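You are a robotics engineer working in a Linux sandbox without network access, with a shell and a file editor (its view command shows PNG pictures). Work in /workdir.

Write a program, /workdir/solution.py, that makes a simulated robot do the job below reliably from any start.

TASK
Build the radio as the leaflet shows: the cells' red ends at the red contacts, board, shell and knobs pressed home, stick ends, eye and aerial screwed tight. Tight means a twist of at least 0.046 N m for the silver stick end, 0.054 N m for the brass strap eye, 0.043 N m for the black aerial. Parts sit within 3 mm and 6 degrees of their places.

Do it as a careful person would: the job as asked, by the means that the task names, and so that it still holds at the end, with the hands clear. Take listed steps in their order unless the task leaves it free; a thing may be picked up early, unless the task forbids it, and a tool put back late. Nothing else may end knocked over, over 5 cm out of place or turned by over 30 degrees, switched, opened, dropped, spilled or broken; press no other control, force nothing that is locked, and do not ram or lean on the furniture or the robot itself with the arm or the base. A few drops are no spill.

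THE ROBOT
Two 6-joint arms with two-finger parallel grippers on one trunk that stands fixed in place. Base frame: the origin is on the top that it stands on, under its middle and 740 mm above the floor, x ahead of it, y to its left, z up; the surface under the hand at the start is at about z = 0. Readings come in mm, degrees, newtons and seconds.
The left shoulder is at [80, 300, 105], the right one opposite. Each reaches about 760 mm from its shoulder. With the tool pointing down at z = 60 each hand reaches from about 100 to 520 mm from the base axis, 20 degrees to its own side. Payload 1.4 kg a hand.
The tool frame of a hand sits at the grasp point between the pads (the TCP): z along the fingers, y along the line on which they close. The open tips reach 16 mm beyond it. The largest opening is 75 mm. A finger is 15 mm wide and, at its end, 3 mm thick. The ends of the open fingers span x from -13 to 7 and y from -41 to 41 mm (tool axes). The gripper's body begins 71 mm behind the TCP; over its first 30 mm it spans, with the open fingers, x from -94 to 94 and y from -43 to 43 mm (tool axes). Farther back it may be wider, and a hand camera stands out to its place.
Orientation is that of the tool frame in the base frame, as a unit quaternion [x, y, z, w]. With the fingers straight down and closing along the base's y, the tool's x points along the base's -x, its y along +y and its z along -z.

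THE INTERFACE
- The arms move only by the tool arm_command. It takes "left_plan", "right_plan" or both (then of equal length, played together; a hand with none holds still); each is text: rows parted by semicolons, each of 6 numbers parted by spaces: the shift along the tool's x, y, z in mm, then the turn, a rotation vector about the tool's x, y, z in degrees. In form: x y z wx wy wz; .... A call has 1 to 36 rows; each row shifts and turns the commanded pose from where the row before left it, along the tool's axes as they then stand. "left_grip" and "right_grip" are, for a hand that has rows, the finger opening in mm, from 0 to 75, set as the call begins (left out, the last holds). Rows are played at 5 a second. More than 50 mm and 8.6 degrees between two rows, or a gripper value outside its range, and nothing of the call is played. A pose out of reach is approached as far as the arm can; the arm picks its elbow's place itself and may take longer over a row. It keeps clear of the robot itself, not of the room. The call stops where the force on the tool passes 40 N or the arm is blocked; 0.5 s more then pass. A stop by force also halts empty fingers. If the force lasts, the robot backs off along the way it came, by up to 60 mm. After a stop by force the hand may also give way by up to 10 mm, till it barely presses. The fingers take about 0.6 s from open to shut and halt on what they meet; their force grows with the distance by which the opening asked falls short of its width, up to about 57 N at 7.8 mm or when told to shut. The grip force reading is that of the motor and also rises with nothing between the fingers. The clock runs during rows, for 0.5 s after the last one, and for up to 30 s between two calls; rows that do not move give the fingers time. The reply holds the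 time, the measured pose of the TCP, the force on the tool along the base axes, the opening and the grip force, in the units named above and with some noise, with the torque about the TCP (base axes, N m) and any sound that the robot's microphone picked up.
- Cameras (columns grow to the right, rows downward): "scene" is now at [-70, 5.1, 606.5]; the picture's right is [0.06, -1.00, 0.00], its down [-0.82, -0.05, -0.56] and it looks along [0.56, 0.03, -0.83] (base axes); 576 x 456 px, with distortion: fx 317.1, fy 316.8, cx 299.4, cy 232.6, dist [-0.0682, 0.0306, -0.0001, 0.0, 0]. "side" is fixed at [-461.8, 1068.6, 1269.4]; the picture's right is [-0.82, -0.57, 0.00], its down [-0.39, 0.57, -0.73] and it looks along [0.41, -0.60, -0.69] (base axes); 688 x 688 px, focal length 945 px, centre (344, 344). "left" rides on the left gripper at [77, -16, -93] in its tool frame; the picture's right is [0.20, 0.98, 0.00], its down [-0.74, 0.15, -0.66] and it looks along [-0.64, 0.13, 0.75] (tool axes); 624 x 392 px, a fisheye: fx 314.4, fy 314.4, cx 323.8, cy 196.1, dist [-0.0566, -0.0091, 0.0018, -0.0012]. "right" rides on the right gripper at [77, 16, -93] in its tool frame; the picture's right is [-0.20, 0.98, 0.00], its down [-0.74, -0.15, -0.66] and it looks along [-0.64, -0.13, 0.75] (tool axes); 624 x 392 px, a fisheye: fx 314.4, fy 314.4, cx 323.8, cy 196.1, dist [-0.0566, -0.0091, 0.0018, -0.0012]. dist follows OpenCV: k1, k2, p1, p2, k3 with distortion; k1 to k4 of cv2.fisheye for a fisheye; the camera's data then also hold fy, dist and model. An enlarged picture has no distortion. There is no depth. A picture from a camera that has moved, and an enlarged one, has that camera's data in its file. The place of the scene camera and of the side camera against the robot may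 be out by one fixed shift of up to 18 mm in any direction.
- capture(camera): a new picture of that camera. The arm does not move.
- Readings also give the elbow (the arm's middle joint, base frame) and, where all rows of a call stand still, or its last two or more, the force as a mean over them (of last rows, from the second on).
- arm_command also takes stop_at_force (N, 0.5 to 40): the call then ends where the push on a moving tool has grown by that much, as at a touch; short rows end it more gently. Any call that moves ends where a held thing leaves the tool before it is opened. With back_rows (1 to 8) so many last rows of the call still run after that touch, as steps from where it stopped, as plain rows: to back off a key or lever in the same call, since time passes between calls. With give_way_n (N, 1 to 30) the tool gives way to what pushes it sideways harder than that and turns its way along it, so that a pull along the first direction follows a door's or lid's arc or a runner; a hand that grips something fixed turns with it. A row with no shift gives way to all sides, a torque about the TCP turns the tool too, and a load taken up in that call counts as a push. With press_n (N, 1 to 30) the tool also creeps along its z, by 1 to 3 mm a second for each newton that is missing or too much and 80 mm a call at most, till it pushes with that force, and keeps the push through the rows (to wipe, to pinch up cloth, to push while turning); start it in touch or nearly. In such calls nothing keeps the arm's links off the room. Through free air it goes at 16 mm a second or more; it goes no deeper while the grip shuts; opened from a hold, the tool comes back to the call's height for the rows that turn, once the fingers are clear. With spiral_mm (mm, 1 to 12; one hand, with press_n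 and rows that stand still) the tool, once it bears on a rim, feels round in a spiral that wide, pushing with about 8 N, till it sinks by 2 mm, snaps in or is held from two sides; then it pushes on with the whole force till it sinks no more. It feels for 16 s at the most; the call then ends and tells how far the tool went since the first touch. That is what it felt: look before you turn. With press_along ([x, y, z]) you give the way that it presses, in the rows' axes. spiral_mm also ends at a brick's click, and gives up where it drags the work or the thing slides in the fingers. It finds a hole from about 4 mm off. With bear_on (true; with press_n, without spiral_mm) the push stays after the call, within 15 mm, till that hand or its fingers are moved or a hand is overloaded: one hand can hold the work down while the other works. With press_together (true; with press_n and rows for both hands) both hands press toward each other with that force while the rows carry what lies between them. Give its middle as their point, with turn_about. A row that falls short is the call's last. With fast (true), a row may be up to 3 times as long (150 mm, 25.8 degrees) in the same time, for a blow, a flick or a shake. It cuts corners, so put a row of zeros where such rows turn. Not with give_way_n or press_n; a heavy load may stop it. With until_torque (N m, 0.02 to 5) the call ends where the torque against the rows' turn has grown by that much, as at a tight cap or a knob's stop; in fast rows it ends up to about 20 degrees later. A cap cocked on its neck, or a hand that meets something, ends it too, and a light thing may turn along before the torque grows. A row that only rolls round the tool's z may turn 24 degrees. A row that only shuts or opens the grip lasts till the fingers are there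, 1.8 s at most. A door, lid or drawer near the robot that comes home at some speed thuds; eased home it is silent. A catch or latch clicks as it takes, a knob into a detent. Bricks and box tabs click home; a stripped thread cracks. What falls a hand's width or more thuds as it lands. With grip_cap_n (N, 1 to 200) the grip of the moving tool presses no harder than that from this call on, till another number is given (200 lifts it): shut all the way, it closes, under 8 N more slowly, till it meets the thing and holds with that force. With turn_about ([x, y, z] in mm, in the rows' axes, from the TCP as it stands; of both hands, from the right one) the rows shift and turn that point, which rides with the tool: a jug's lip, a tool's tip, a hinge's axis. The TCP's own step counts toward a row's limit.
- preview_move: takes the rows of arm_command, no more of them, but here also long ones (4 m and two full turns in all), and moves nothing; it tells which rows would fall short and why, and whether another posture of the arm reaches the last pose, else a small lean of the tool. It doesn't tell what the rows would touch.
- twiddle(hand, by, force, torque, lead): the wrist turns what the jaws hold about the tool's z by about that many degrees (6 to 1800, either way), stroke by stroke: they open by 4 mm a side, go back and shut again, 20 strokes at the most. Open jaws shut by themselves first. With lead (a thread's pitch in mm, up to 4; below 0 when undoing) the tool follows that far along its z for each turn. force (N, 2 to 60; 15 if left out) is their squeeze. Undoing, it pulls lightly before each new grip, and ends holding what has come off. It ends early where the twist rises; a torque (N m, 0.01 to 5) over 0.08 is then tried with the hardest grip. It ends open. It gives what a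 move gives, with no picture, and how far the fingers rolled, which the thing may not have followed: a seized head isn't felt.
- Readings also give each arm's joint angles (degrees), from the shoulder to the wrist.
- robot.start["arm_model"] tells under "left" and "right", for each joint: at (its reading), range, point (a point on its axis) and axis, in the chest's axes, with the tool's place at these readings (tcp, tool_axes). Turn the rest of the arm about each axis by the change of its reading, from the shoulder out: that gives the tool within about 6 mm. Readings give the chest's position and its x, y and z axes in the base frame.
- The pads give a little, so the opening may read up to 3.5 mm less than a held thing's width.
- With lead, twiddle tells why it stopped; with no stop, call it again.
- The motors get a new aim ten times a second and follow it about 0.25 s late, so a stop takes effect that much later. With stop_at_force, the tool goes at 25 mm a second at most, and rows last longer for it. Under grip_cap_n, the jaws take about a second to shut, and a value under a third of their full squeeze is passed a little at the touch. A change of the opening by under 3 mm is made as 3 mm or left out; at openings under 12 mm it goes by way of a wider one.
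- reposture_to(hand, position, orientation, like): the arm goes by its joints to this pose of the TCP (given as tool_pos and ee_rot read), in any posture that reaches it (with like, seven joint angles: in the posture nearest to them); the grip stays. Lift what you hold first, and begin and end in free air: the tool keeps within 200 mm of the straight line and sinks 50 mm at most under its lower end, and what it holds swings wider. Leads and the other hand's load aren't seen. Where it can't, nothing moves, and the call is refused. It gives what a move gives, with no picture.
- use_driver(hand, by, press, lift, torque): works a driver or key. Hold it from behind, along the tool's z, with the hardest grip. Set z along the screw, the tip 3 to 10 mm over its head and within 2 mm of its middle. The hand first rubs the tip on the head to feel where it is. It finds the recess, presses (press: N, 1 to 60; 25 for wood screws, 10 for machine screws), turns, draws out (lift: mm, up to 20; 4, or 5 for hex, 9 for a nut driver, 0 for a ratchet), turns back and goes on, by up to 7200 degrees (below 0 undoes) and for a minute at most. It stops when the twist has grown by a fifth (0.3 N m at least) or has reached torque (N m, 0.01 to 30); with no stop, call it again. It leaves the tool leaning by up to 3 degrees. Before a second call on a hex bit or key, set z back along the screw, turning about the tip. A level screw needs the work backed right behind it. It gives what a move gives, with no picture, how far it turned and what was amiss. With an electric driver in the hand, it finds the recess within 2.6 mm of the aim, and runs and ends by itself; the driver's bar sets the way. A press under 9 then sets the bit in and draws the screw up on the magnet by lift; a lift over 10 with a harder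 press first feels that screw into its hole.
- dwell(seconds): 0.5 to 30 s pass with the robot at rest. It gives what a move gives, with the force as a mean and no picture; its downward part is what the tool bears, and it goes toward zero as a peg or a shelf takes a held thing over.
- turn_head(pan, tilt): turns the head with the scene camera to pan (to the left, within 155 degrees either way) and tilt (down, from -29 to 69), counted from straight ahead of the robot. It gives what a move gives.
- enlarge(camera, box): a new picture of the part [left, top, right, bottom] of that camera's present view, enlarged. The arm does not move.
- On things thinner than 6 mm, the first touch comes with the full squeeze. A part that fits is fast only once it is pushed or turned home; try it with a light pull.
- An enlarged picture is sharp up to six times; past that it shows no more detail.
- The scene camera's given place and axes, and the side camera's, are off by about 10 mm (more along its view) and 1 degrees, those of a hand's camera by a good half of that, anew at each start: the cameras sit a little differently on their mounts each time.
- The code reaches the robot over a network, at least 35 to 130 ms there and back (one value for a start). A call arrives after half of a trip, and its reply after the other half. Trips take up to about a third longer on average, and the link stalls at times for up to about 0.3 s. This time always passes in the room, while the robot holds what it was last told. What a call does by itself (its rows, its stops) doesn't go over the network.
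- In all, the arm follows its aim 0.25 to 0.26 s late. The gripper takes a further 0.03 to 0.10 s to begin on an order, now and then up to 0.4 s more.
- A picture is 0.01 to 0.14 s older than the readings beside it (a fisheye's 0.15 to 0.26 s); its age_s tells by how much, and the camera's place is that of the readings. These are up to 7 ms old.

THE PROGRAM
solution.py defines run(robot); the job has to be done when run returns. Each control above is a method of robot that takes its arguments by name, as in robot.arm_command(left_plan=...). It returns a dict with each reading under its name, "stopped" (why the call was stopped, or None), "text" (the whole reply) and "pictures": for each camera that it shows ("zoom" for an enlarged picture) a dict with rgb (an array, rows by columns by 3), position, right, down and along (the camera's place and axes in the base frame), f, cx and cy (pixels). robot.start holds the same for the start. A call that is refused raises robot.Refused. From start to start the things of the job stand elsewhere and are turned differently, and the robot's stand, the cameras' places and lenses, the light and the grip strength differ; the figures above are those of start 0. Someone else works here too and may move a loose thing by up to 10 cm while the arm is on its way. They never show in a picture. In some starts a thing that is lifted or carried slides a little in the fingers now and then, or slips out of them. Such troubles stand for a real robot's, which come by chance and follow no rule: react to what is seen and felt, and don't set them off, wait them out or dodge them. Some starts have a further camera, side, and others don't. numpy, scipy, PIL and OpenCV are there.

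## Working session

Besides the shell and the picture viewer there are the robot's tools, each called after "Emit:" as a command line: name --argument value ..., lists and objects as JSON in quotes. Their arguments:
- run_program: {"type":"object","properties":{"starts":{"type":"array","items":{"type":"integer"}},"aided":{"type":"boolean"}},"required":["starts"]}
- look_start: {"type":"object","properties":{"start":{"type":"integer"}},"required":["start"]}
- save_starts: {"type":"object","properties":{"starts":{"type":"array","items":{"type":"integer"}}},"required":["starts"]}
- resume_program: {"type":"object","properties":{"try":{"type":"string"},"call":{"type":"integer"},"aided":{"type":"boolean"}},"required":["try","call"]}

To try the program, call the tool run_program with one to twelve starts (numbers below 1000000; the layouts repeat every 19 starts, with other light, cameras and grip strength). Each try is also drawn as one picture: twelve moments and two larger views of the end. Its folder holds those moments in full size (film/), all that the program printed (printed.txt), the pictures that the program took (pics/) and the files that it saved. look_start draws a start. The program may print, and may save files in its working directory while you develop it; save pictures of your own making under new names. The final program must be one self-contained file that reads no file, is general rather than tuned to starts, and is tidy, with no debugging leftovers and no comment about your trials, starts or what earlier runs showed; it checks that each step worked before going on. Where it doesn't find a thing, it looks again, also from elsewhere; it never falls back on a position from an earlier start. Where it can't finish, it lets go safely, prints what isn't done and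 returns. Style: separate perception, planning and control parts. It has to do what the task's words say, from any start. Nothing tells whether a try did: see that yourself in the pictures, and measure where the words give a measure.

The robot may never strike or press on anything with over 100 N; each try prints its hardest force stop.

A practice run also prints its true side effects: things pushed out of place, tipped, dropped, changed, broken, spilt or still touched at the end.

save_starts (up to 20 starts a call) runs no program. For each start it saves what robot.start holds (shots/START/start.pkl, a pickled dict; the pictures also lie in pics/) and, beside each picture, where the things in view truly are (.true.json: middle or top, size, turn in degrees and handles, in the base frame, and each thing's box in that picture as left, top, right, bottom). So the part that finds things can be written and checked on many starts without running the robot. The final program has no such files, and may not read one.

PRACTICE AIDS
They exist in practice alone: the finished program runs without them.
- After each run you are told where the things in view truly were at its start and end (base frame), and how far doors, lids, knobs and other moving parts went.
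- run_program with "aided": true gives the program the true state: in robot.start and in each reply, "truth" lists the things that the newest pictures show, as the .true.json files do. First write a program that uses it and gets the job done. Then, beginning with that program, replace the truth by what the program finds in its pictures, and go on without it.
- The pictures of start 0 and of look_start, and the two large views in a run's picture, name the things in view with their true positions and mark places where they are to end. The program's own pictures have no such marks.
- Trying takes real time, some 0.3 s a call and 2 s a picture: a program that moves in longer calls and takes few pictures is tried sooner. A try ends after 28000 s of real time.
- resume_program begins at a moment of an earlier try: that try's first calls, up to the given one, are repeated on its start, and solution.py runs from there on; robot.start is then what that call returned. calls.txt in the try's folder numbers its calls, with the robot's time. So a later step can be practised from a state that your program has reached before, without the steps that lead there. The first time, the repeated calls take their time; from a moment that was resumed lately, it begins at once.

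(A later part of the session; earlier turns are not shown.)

View /workdir/runs/023_start77/film.png

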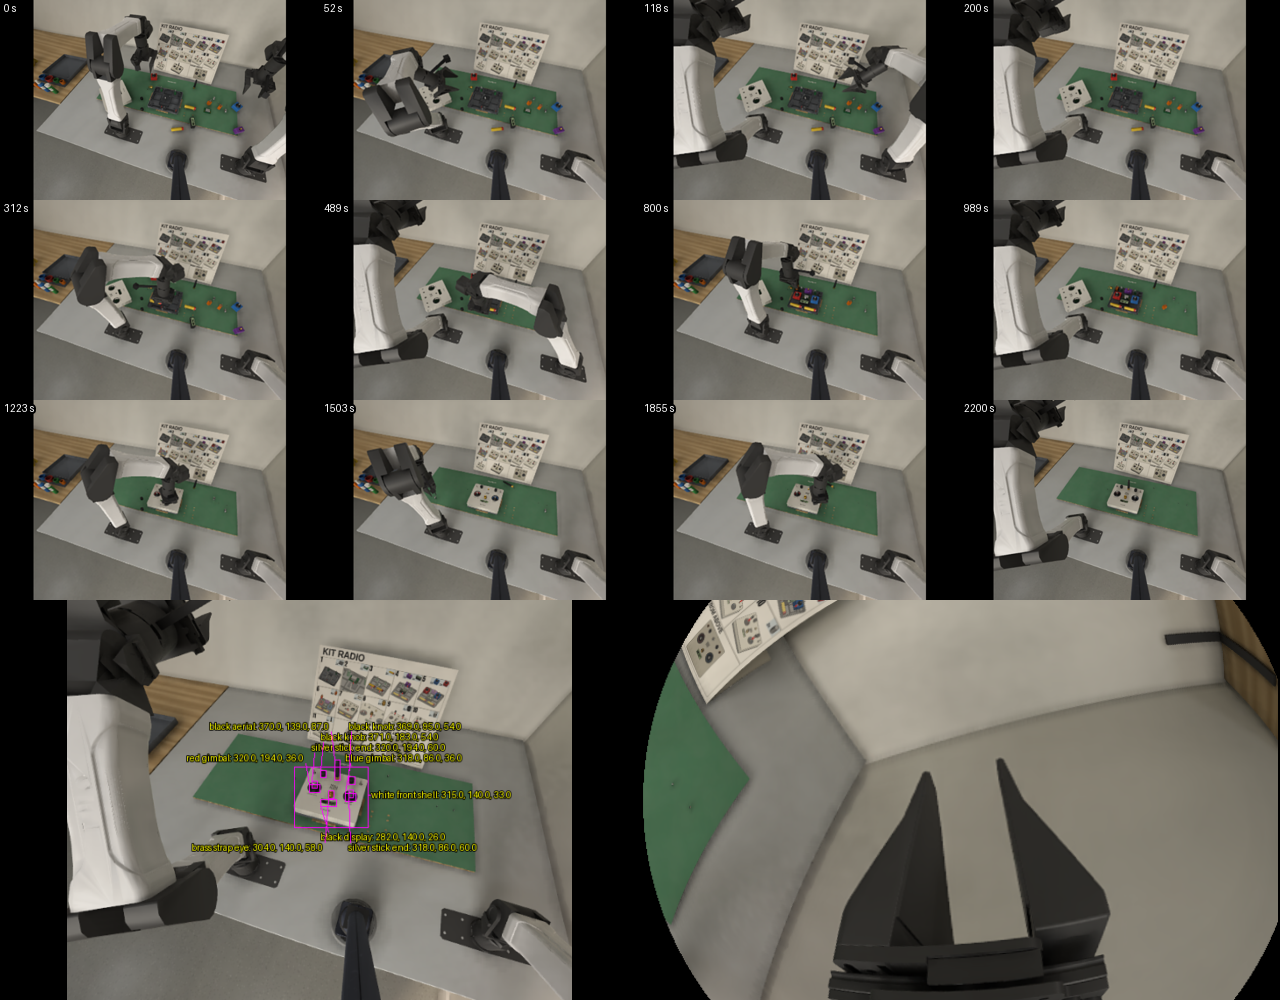

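```bash
cd /workdir; wc -l src/*.py; ls runs | tail -20
```

```text
   120 src/a_geometry.py
   166 src/b_shape.py
   252 src/c_parts.py
    77 src/d_camera.py
   119 src/e_fit.py
   335 src/f_find.py
   174 src/g_map.py
   111 src/h_arms.py
    86 src/i_calibration.py
   445 src/k_plan.py
   213 src/m_rig.py
   547 src/n_skills.py
    76 src/o_job.py
  2721 total
021_start65
021_start66
022_start67
022_start68
022_start69
022_start70
022_start71
022_start72
022_start73
022_start74
022_start75
022_start82
023_start77
023_start78
023_start80
023_start84
023_start87
023_start89
023_start91
023_start92
```

```bash
cd /workdir; cat src/k_plan.py
```

```text
# ======================================================================
# Planning: room for the hand
# ======================================================================

TIP = 16.0  # how far the fingertips reach past the TCP
# The finger, from its tip back: z, x of its slanted edge, thickness, level of the margin that it needs.
FINGER = [(16, -6, 3, 0), (12, -9, 3.7, 0), (7, -13, 4.5, 0), (1, -18, 5.5, 1), (-9, -27, 7.2, 1), (-19, -35, 11, 2),
          (-30, -45, 15, 2), (-41, -61, 19.5, 2), (-52, -78, 25, 2), (-62, -94, 30, 3)]
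# For ever wider margins: the room wanted under the fingertips and under the rest, and the cost of lacking it.
CROWDING = [(1.2, 3.0, np.inf), (1.7, 5.0, 4.0), (2.2, 8.0, 2.0), (2.2, 11.0, 0.7)]
LEAST_JOINT_MARGIN = 3.5


@functools.lru_cache(maxsize=256)
def hand_points(arm, narrowest, widest):
    """Points on the hand, in the tool's frame, while it opens from one width to another, and their margin levels."""
    rows = []
    for z, back, thickness, level in FINGER:
        pitch = 4 + 4 * level + 4 * (level > 1)
        outer = widest / 2 + thickness
        for x in np.linspace(back, 7, int(np.ceil((7 - back) / pitch)) + 1):
            for y in np.linspace(narrowest / 2 + 1, outer, int(np.ceil((outer - narrowest / 2 - 1) / pitch)) + 1):
                rows += [(x, y, z, level), (x, -y, z, level)]
    rows += [(x, y, z, 3) for x in np.linspace(-94, 10, 6) for y in (-43, -15, 15, 43) for z in (-71, -105)]
    rows += [(x, arm.sign * y, z, 3) for x, z in [(35, -100), (62, -90), (78, -80), (94, -95)] for y in (3, 29)]
    rows += [(-44 + x, y, -145, 4) for x, y, _ in 35 * circle(6)]
    rows = np.array(rows)
    return rows[:, :3], rows[:, 3].astype(int)


def crowding(heights, tools, points, levels):
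    """For each pose of the tool, a cost for how near its points come to other things; infinite if they touch."""
    world = points @ tools[:, :3, :3].swapaxes(1, 2) + tools[:, None, :3, 3]
    cost = np.zeros(len(tools))
    suspects = np.arange(len(tools))
    for wider, (under_tips, under_rest, price) in reversed(list(enumerate(CROWDING))):
        room = world[suspects, :, 2] - heights.height(world[suspects], levels + wider)
        suspects = suspects[(room < np.where(levels == 0, under_tips, under_rest)).any(axis=1)]
        cost[suspects] += price
    return cost


def distance_to_line(points, a, b):
    along = np.clip(((points - a) * (b - a)).sum(axis=-1) / ((b - a) ** 2).sum(axis=-1), 0, 1)
    return norm(points - a - along[..., None] * (b - a))


def room_to_itself(arm, q):
    """Roughly how far the hand and wrist stay from the robot's own base, upper arm and mast."""
    (shoulder, elbow, wrist, palm), _, T = arm.chain(q)
    balls = [((T @ np.r_[centre, 1])[..., :3], radius) for centre, radius in
             [((0, 0, 0), 12), ((-42, 0, -63), 64), ((80, 18 * arm.sign, -95), 14)]] + [(palm, 40), (wrist, 56)]
    body = [(arm.base, arm.base + 90 * Z, 72), (shoulder, elbow, 40), (0 * Z, 28 * Z, 68), (90 * Z, 600 * Z - 80 * X, 22)]
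    return np.min([distance_to_line(centre, a, b) - radius - girth for centre, radius in balls for a, b, girth in body], axis=0)


def strain(arm, q):
    """A cost for postures near the ends of the joints' ranges or near the robot itself; infinite if past them."""
    cost = np.full(len(q), np.inf)
    margin = joint_margin(q)
    fine = margin > LEAST_JOINT_MARGIN
    room = room_to_itself(arm, q[fine])
    cost[fine] = ((np.maximum(12 - margin[fine], 0) / 6) ** 2 + (np.maximum(45 - q[fine, 2], 0) / 12) ** 2
                  + np.where(room > 0, np.maximum(25 - room, 0) / 4, np.inf))
    return cost


def links_touch(arm, q, heights, level=4):
    """For each posture: does the elbow, forearm or wrist come too near to anything?"""
    (_, elbow, wrist, palm), _, _ = arm.chain(q)
    centres = np.stack([elbow, (elbow + wrist) / 2, wrist, palm], axis=1)
    points = centres[:, :, None] + 43 * circle(8) - 35 * Z
    return (points[..., 2] < heights.height(points, level)).any(axis=(1, 2))


# ======================================================================
# Planning: grasps, and the legs by which a part gets to its seat
# ======================================================================

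HOVER = 45.0       # the hand looks at a part from so far back
LIFT = 22.0        # a held part is lifted and lowered straight over this height
TAKE_GAP = 5.0     # room between each finger and the part before they close
RELEASE_GAP = 2.5  # the same after they have let go
LEAN = 10.0        # a steeply held part is set down leaning by so much, and settles
LEG_COST = 14.0
LEAST_STROKE = 50  # an arm that can turn a part by less at a time is not given a thread


@dataclass(eq=False)
class Grasp:
    T: np.ndarray  # the tool's pose in the part's frame
    width: float
    slant: float   # the angle between the fingers and the part's own down
    cost: float


@dataclass
class Leg:
    """One carry of a part, from where it lies to a place on the table or to its seat."""
    arm: Arm
    grasp: Grasp
    take: np.ndarray  # the tool's poses at both ends
    put: np.ndarray
    last: bool
    cost: float


@functools.lru_cache(maxsize=None)
def grasps_of(kind):
    upright = [(0, 1), (0, 0.6), (15, 0.7), (30, 0.4)]
    steep = [(slant, share) for slant in (45, 52, 135, 142) for share in (0, 0.4)]
    lying = [(90, 1), (90, 0.6), (72, 0.6), (108, 0.6)]
    ways = lying + steep + [(58, 0.3), (122, 0.3)] if kind is CELL else upright
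    if kind is not CELL and len(kind.rests) > 1:
        ways = ways + steep + lying + [(180, 0.6)]
    grasps = []
    for hold, (slant, share) in itertools.product(kind.holds, ways):
        across = X if hold.closing is None else np.array(hold.closing)
        for side, way in itertools.product((1, -1) if kind.spins == 1 else (1,), (1, -1) if slant % 180 else (1,)):
            along = turn(way * slant * across) @ -Z
            R = np.c_[np.cross(side * across, along), side * across, along]
            T = pose(hold.centre + (share * hold.depth - TIP) * along, R)
            grasps.append(Grasp(T, hold.width, slant, 2.5 * (1 - share) + hold.width / 50))
    return grasps


def twins(kind, T):
    """The poses that are the same as T to the fingers."""
    if kind.spins:
        spins = np.arange(0, 360, 360 / kind.spins)
    elif abs(T[2, 2]) > 0.8:
        spins = heading(T[0, :3]) + np.arange(0, 360, 15)
    else:
        spins = heading(T[2, :3]) + np.array([90, 270])
    return [T @ pose(R=rot_z(spin)) for spin in spins]


def leaned(tools, grasps, kind):
    """The tool's poses for setting down, turned toward upright where they are steep."""
    tools = tools.copy()
    if kind is not AERIAL:
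        for k in np.flatnonzero(tools[:, 2, 2] > -np.cos(np.radians(40))):
            tools[k] = tools[k] @ leaning_step(kind, grasps[k], np.sign(tools[k, 2, 0]))
            tools[k, 2, 3] += np.sin(np.radians(LEAN)) * grasps[k].width / 2
    return tools


@functools.lru_cache(maxsize=None)
def leaning_step(kind, grasp, way):
    middle = pose(apply(inverse(grasp.T), kind.middle))
    return middle @ pose(R=rot_y(-way * LEAN)) @ inverse(middle)


class Access:
    """What it costs each arm to take or put a part at each of some places with each grasp.

    prices lists (arm, pose of the tool, extra cost) for poses that are to be shunned or preferred.
    """

    def __init__(self, arms, kind, places, heights, purpose, prices=(), grasps=None):
        grasps = np.array(grasps or grasps_of(kind))
        alike = [twins(kind, T) for T in places]
        owners = np.repeat(np.arange(len(places)), [len(group) for group in alike])
        tools = np.concatenate(alike)[:, None] @ np.array([grasp.T for grasp in grasps])
        steepest = {'take': 50, 'put': 60, 'seat': 21 if kind.fastening == 'set' else 17 if kind is AERIAL else 5}[purpose]
        twin, grasp = np.nonzero((tools[..., 2, 2] < -np.cos(np.radians(steepest))) & (np.abs(tools[..., 2, 1]) < 0.33))
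        tools = leaned(tools[twin, grasp], grasps[grasp], kind) if purpose == 'put' else tools[twin, grasp]
        self.costs = np.full((len(places), len(arms), len(grasps)), np.inf)
        self.tools = np.zeros(self.costs.shape + (4, 4))
        for a, arm in enumerate(arms):
            costs = self._costs(kind, arm, tools, grasps[grasp], heights, purpose, prices)
            if purpose == 'seat' and kind.fastening == 'screw':
                stroke = 2 * len(screwing_stroke(arm, kind, places[0], heights))
                costs += THREAD_TURN / stroke if stroke >= LEAST_STROKE else np.inf
            order = np.argsort(-costs)
            self.costs[owners[twin[order]], a, grasp[order]] = costs[order]
            self.tools[owners[twin[order]], a, grasp[order]] = tools[order]

    @staticmethod
    def _costs(kind, arm, tools, grasps, heights, purpose, prices):
        q = arm.backward(tools)
        tilt = np.degrees(np.arccos(np.clip(-tools[:, 2, 2], -1, 1)))
        costs = strain(arm, q) + (tilt / (6 if purpose == 'seat' else 25)) ** 2 + 8 * np.abs(tools[:, 2, 1])
        costs += (q[:, 5] / 100) ** 2 * (4 if purpose == 'seat' and kind.fastening == 'screw' else 0.5)
        hovers = poses(tools[:, :3, 3] - HOVER * tools[:, :3, 2], tools[:, :3, :3])
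        lifted = poses(tools[:, :3, 3] + (LIFT + kind.entry * (purpose == 'seat')) * Z, tools[:, :3, :3])
        costs += 0.5 * strain(arm, arm.backward(hovers)) + 0.5 * strain(arm, arm.backward(lifted))
        for other, T, price in prices:
            alike = np.einsum('nij,ij->n', tools[:, :3, :3], T[:3, :3]) > 1 + 2 * np.cos(np.radians(10))
            costs += price * (alike & (norm(tools[:, :3, 3] - T[:3, 3]) < 12) & (other is arm))
        costs[np.isnan(costs)] = np.inf
        for ends in (tools, hovers):
            fine = np.flatnonzero(costs < np.inf)
            costs[fine[links_touch(arm, arm.backward(ends[fine]), heights)]] = np.inf
        widths = np.array([grasp.width for grasp in grasps])
        raised = poses(tools[:, :3, 3] + kind.spare * Z * (purpose == 'seat'), tools[:, :3, :3])
        for width in set(widths):
            chosen = np.flatnonzero((widths == width) & (costs < np.inf))
            points = hand_points(arm, width, width + 2 * (TAKE_GAP if purpose == 'take' else RELEASE_GAP))
            costs[chosen] += crowding(heights, raised[chosen], *points)
            chosen = chosen[costs[chosen] < np.inf]
            costs[chosen] += 0.5 * crowding(heights, hovers[chosen], *points)
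        return costs


def free_spots(kind, bench, heights, count=26):
    """Level, empty spots on the mat and the table before it, spread over where the hands work best."""
    spots = np.array([(x, y, 0) for x in range(130, 480, 10) for y in range(-340, 480, 10)], float)
    spots[:, 2] = heights.floor(spots)
    flat = norm((kind.corners - kind.middle)[:, :2]).max() if kind in (AERIAL, FRONT) else kind.radius
    around = spots[:, None] + np.vstack([r * circle(int(r / 2) + 6) for r in np.linspace(0, flat + 4, int(flat / 8) + 2)])
    level = (heights.floor(around) > spots[:, 2:] - 0.5).all(axis=1) & (spots[:, 2] < MAT_TOP + 0.5)
    spots = spots[level & (heights.height(around, 3) < spots[:, 2:] + 0.5).all(axis=1)]
    openness = (heights.height(spots[:, None] + np.vstack([r * circle(12) for r in (30, 60, 90)]), 4) < 15).mean(axis=1)
    reach = np.sort([np.abs(norm(spots - arm.base) - 310) for arm in bench.arms], axis=0)
    merit = 3 * openness - reach[0] / 100 - np.minimum(reach[1], 200) / 150 + (spots[:, 2] > 0)
    chosen = []
    while len(chosen) < count and np.isfinite(merit).any():
        chosen.append(spots[merit.argmax()])
        merit[norm(spots - chosen[-1]) < 42] = -np.inf
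    return chosen


def resting_places(kind, T, spots):
    """Poses in which the part, now at pose T, could be set down on these spots."""
    natural = kind.rests[0]
    rests = [natural] if abs(T[2, :3] @ natural if kind is CELL else max(T[2, 2], 0)) > 0.8 or kind is CELL else kind.rests
    places = []
    for up in [up for up in rests if up[2] > -0.5 and (kind.spins or not up[1])]:
        period = 360 if up[2] < 0.5 else 360 / kind.spins if kind.spins else 20
        for yaw in np.arange(0, period, 20):
            places += [standing(kind, rot_z(yaw) @ turn_onto(up, Z), spot) for spot in spots]
    return places


def stopovers(kind, T, seating, bench, heights, prices):
    """Places on the table for a part that is now at pose T, the Access to them, and the cost of the way on from each.

    seating holds what it costs to seat the part with each arm and grasp.
    """
    places = resting_places(kind, T, free_spots(kind, bench, heights))
    if not places:
        raise Setback(f'there is no free place for the {kind.name}')
    takes = Access(bench.arms, kind, places, heights, 'take', prices).costs + [grasp.cost for grasp in grasps_of(kind)]
    puts = Access(bench.arms, kind, places, heights, 'put', prices)
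    onward = seating
    for _ in range(3):
        from_place = LEG_COST + (takes + onward).min(axis=(1, 2))
        onward = np.minimum(seating, (puts.costs + from_place[:, None, None]).min(axis=0))
    return places, puts, from_place


def plan_leg(part, seat, bench, prices):
    """The first leg of the cheapest way to the seat, or None."""
    arms, kind, heights = bench.arms, part.kind, bench.heights(without=part)
    source = Access(arms, kind, [part.T], heights, 'take', prices)
    goal = Access(arms, kind, [seat], heights, 'seat', prices)
    first = source.costs[0] + [grasp.cost for grasp in grasps_of(kind)]
    if not part.sure:
        first += 6 * (np.abs(source.tools[0, ..., :3, 2] @ part.T[:3, 2]) < 0.5)

    def leg(a, g, put, last, cost):
        return Leg(arms[a], grasps_of(kind)[g], source.tools[0, a, g], put, last, cost) if cost < np.inf else None

    totals = first + goal.costs[0]
    a, g = np.unravel_index(totals.argmin(), totals.shape)
    best = leg(a, g, goal.tools[0, a, g], True, totals[a, g])
    if totals[a, g] < LEG_COST + 2 + first.min() + goal.costs.min() or first.min() == np.inf:
        return best
    _, puts, onward = stopovers(kind, part.T, goal.costs[0], bench, heights, prices)
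    totals = first + puts.costs + onward[:, None, None]
    place, a, g = np.unravel_index(totals.argmin(), totals.shape)
    if best is None or totals[place, a, g] < best.cost:
        return leg(a, g, puts.tools[place, a, g], False, totals[place, a, g])
    return best


def plan_put(kind, T, arm, grasp, seat, bench, prices):
    """The tool's pose for setting down a part that is held at pose T, where it can best be taken again."""
    heights = bench.heights()
    seating = Access(bench.arms, kind, [seat], heights, 'seat', prices).costs[0]
    places, _, onward = stopovers(kind, T, seating, bench, heights, prices)
    puts = Access([arm], kind, places, heights, 'put', prices, [grasp])
    totals = puts.costs[:, 0, 0] + np.minimum(onward, 20 * LEG_COST)
    if totals.min() == np.inf:
        turns = [rot_z(yaw) @ T[:3, :3] for yaw in range(0, 360, 30)]
        places = [shifted(standing(kind, R, spot), 3 * Z) for R in turns for spot in free_spots(kind, bench, heights)]
        puts = Access([arm], kind, places, heights, 'put', prices, [grasp])
        totals = puts.costs[:, 0, 0]
    if totals.min() == np.inf:
        raise Setback(f'the {kind.name} cannot be set down as it is held')
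    return puts.tools[totals.argmin(), 0, 0]


def plan_push(postures, point, heights):
    """The arm and the tool's pose for pressing on a point with shut fingertips, given the arms' present postures."""
    tools = np.array([pose(point + TIP * Z, rot_z(yaw) @ DOWN) for yaw in range(0, 360, 15)])
    options = []
    for arm, now in postures.items():
        q = arm.backward(tools)
        costs = strain(arm, q) + strain(arm, arm.backward(tools + LIFT * UPWARD))
        costs += crowding(heights, tools + 3 * UPWARD, *hand_points(arm, 0, 0)) + np.nan_to_num(norm(q - now)) / 40
        options += [(cost, arm, tool) for cost, tool in zip(costs, tools) if cost < np.inf]
    if not options:
        raise Setback('no hand can press there')
    return min(options, key=lambda option: option[0])[1:]


def next_aim(catches, ray):
    """Where the mouth of a part's guides most likely lies, against where it is seen along this ray.

    For each time that the part was caught, catches holds where it was then seen against the mouth, and a level
    vector toward its higher side, in degrees. A wrong height at the touch tells of an error along the ray.
    """
    if not catches:
        return np.zeros(3)
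    places, raised = np.swapaxes(catches, 0, 1)
    level = norm(raised) < 2
    height = np.clip(np.median(places[level, 2]), -2.5, 2.5) if level.any() else 0
    centre = 0.8 * height * ray / ray[2] - 0.7 * unit(raised[~level]).sum(axis=0)
    grid = centre + [(x, y, 0) for x, y in itertools.product(np.arange(-3, 3.1, 0.25), repeat=2)]
    chances = (1 + (norm(grid - centre) / 1.5) ** 2) ** -3
    for place in places:
        chances *= 1 - 0.95 * np.exp(-(norm((grid - place)[:, :2]) / 1.1) ** 4)
    return grid[((norm(grid[:, None] - grid) < 0.9) @ chances).argmax()]


# ======================================================================
# Planning: paths
# ======================================================================

def between(a, b, pitch=3.0):
    """Postures from a to b, evenly in the joints."""
    return np.linspace(a, b, int(np.abs(b - a).max() / pitch) + 2)


def straight(A, B, pitch=8.0):
    """Poses of the tool on the straight way from A to B."""
    step = step_between(A, B)
    count = int(max(norm(step[:3]) / pitch, norm(step[3:]) / 4)) + 1
    return np.array([stepped(A, step * k / count) for k in range(count + 1)])


def rising(arm, T, height):
    """Postures that take the tool straight up from T, tilting outward only as far as the arm's reach asks."""
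    postures, tilts = [arm.backward(T)], np.arange(0, 70, 1.5)
    pitch_axis = rot_z(arm.sign * postures[0][0]) @ Y
    turns = np.array([turn(-tilt * pitch_axis) for tilt in tilts]) @ T[:3, :3]
    least = min(LEAST_JOINT_MARGIN, joint_margin(postures[0]) - 0.5)
    for z in np.arange(T[2, 3] + 10, height + 10, 10):
        q = arm.backward(poses(np.tile([*T[:2, 3], z], (len(turns), 1)), turns))
        fine = np.flatnonzero((joint_margin(q) >= least) & (q[:, 2] > min(30, postures[0][2])))
        if not len(fine):
            break
        postures.append(q[fine[0]])
        turns = turns[fine[0]:]
    return np.array(postures)


def plan_route(arm, start, goal, heights, opening, load=None):
    """Stretches of postures from one pose of the tool to another, no higher than is needed; None if there is no way.

    load holds points of a held part, in the tool's frame.
    """
    points, levels = hand_points(arm, round(opening), round(opening))
    if load is not None:
        points, levels = np.vstack([points, load]), np.r_[levels, np.ones(len(load), int)]
    ends = np.array([start, goal])
    at_ends = crowding(heights, ends, points, levels).max()
    level = next((k for k in (4, 3, 2, 1) if not links_touch(arm, arm.backward(ends), heights, k).any()), 0)

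    def cost_of(up, across, down):
        everything = np.vstack([up, across, down])
        room = room_to_itself(arm, everything)
        if links_touch(arm, everything, heights, level).any() or room.min() < min(5, room[0] - 1, room[-1] - 1):
            return np.inf
        tools = arm.forward(across)
        away = np.minimum(norm(tools[:, :3, 3] - start[:3, 3]), norm(tools[:, :3, 3] - goal[:3, 3]))
        tools[:, 2, 3] -= np.clip(away / 3 - 2, 0, 8)
        far = crowding(heights, tools[away > 30], points, np.maximum(levels, 2)).max(initial=0)
        near = crowding(heights, tools[(away > 4) & (away <= 30)], points, levels).max(initial=0)
        return max(far, near - min(at_ends, 7))

    def ways():
        for via, height in itertools.product([None, (0, 95, 65, 90), (15, 70, 45, 90)], (0, 70, 90, 110, 130, 155, 185, 220)):
            yield via, height, 0, float(bool(via))
        draws = np.random.default_rng(0)
        for _ in range(80):
            yield tuple(draws.uniform((-25, 50, 10, 70), (30, 120, 80, 110))), draws.uniform(0, 200), draws.normal(0, 30), 8.0

    best = (np.inf, None)
    for via, height, swerve, price in ways():
        if best[0] <= price:
            break
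        up, down = rising(arm, start, height), rising(arm, goal, height)[::-1]
        halfway = (up[-1] + down[0]) / 2
        stops = [up[-1], np.r_[halfway[0] + swerve, via, halfway[5]], down[0]] if via else [up[-1], down[0]]
        across = np.vstack([between(a, b, 1.5) for a, b in zip(stops, stops[1:])])
        cost = cost_of(up, across, down) + price
        if cost < best[0]:
            best = (cost, [stretch for stretch in (up, across, down) if len(stretch) > 1])
    return best[1]


def circling(arm, T, axis, heights, opening):
    """The postures, two degrees apart, through which the tool can turn clockwise about an upright axis.

    Returns them with the index of the one at pose T.
    """
    spins = np.arange(-240, 241, 2)
    tools = pose(axis) @ poses(np.zeros((len(spins), 3)), turns_about(2, -spins)) @ pose(-axis) @ T
    q, here = arm.backward(tools), len(spins) // 2
    fine = strain(arm, q) < np.inf
    fine[fine] = ~links_touch(arm, q[fine], heights)
    fine[fine] = crowding(heights, tools[fine] + 1.5 * UPWARD, *hand_points(arm, opening, opening)) < np.inf
    fine[here] = True
    blocked = np.r_[-1, np.flatnonzero(~fine), len(spins)]
    first, end = blocked[blocked < here].max() + 1, blocked[blocked > here].min()
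    return q[first:end], here - first


def screwing_stroke(arm, kind, T, heights):
    """The postures of the longest clockwise turn that the upright tool can give a part at pose T."""
    hold = kind.holds[0]
    point = T[:3, 3] + (hold.centre[2] - hold.depth / 2 + TIP) * Z
    tools = np.array([pose(point, rot_z(yaw) @ DOWN) for yaw in range(0, 360, 60)])
    tools = tools[strain(arm, arm.backward(tools)) < np.inf]
    strokes = [circling(arm, tool, point, heights, hold.width + 2 * TAKE_GAP)[0] for tool in tools]
    return max(strokes, key=len, default=np.zeros((0, 6)))


def viewing_postures(arm, mount, point, distances, heights, count=300):
    """Clear postures of many kinds from which the hand's camera sees a point, from within these distances."""
    draws = np.random.default_rng(0).uniform([-40, -40, 45, 0, 45, -112], [120, 50, 140, 82, 135, 112], (60000, 6))
    tools = arm.forward(draws)
    sight = np.linalg.solve(tools, np.r_[point, 1][:, None])[:, :3, 0] - mount[:3, 3]
    seen = ((unit(sight) @ unit([-0.3, -0.1 * arm.sign, 1]) > np.cos(np.radians(14))) & (norm(sight) > distances[0])
            & ((tools[:, :3, :3] @ unit(sight)[..., None])[:, 2, 0] < -0.5) & (norm(sight) < distances[1])
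            & (tools[:, 2, 3] > 135))
    q = draws[seen]
    q = q[(strain(arm, q) < 2) & ~links_touch(arm, q, heights)]
    points, levels = hand_points(arm, 75, 75)
    return q[crowding(heights, arm.forward(q) - 105 * UPWARD, points, levels + 3) < np.inf][:count]
```

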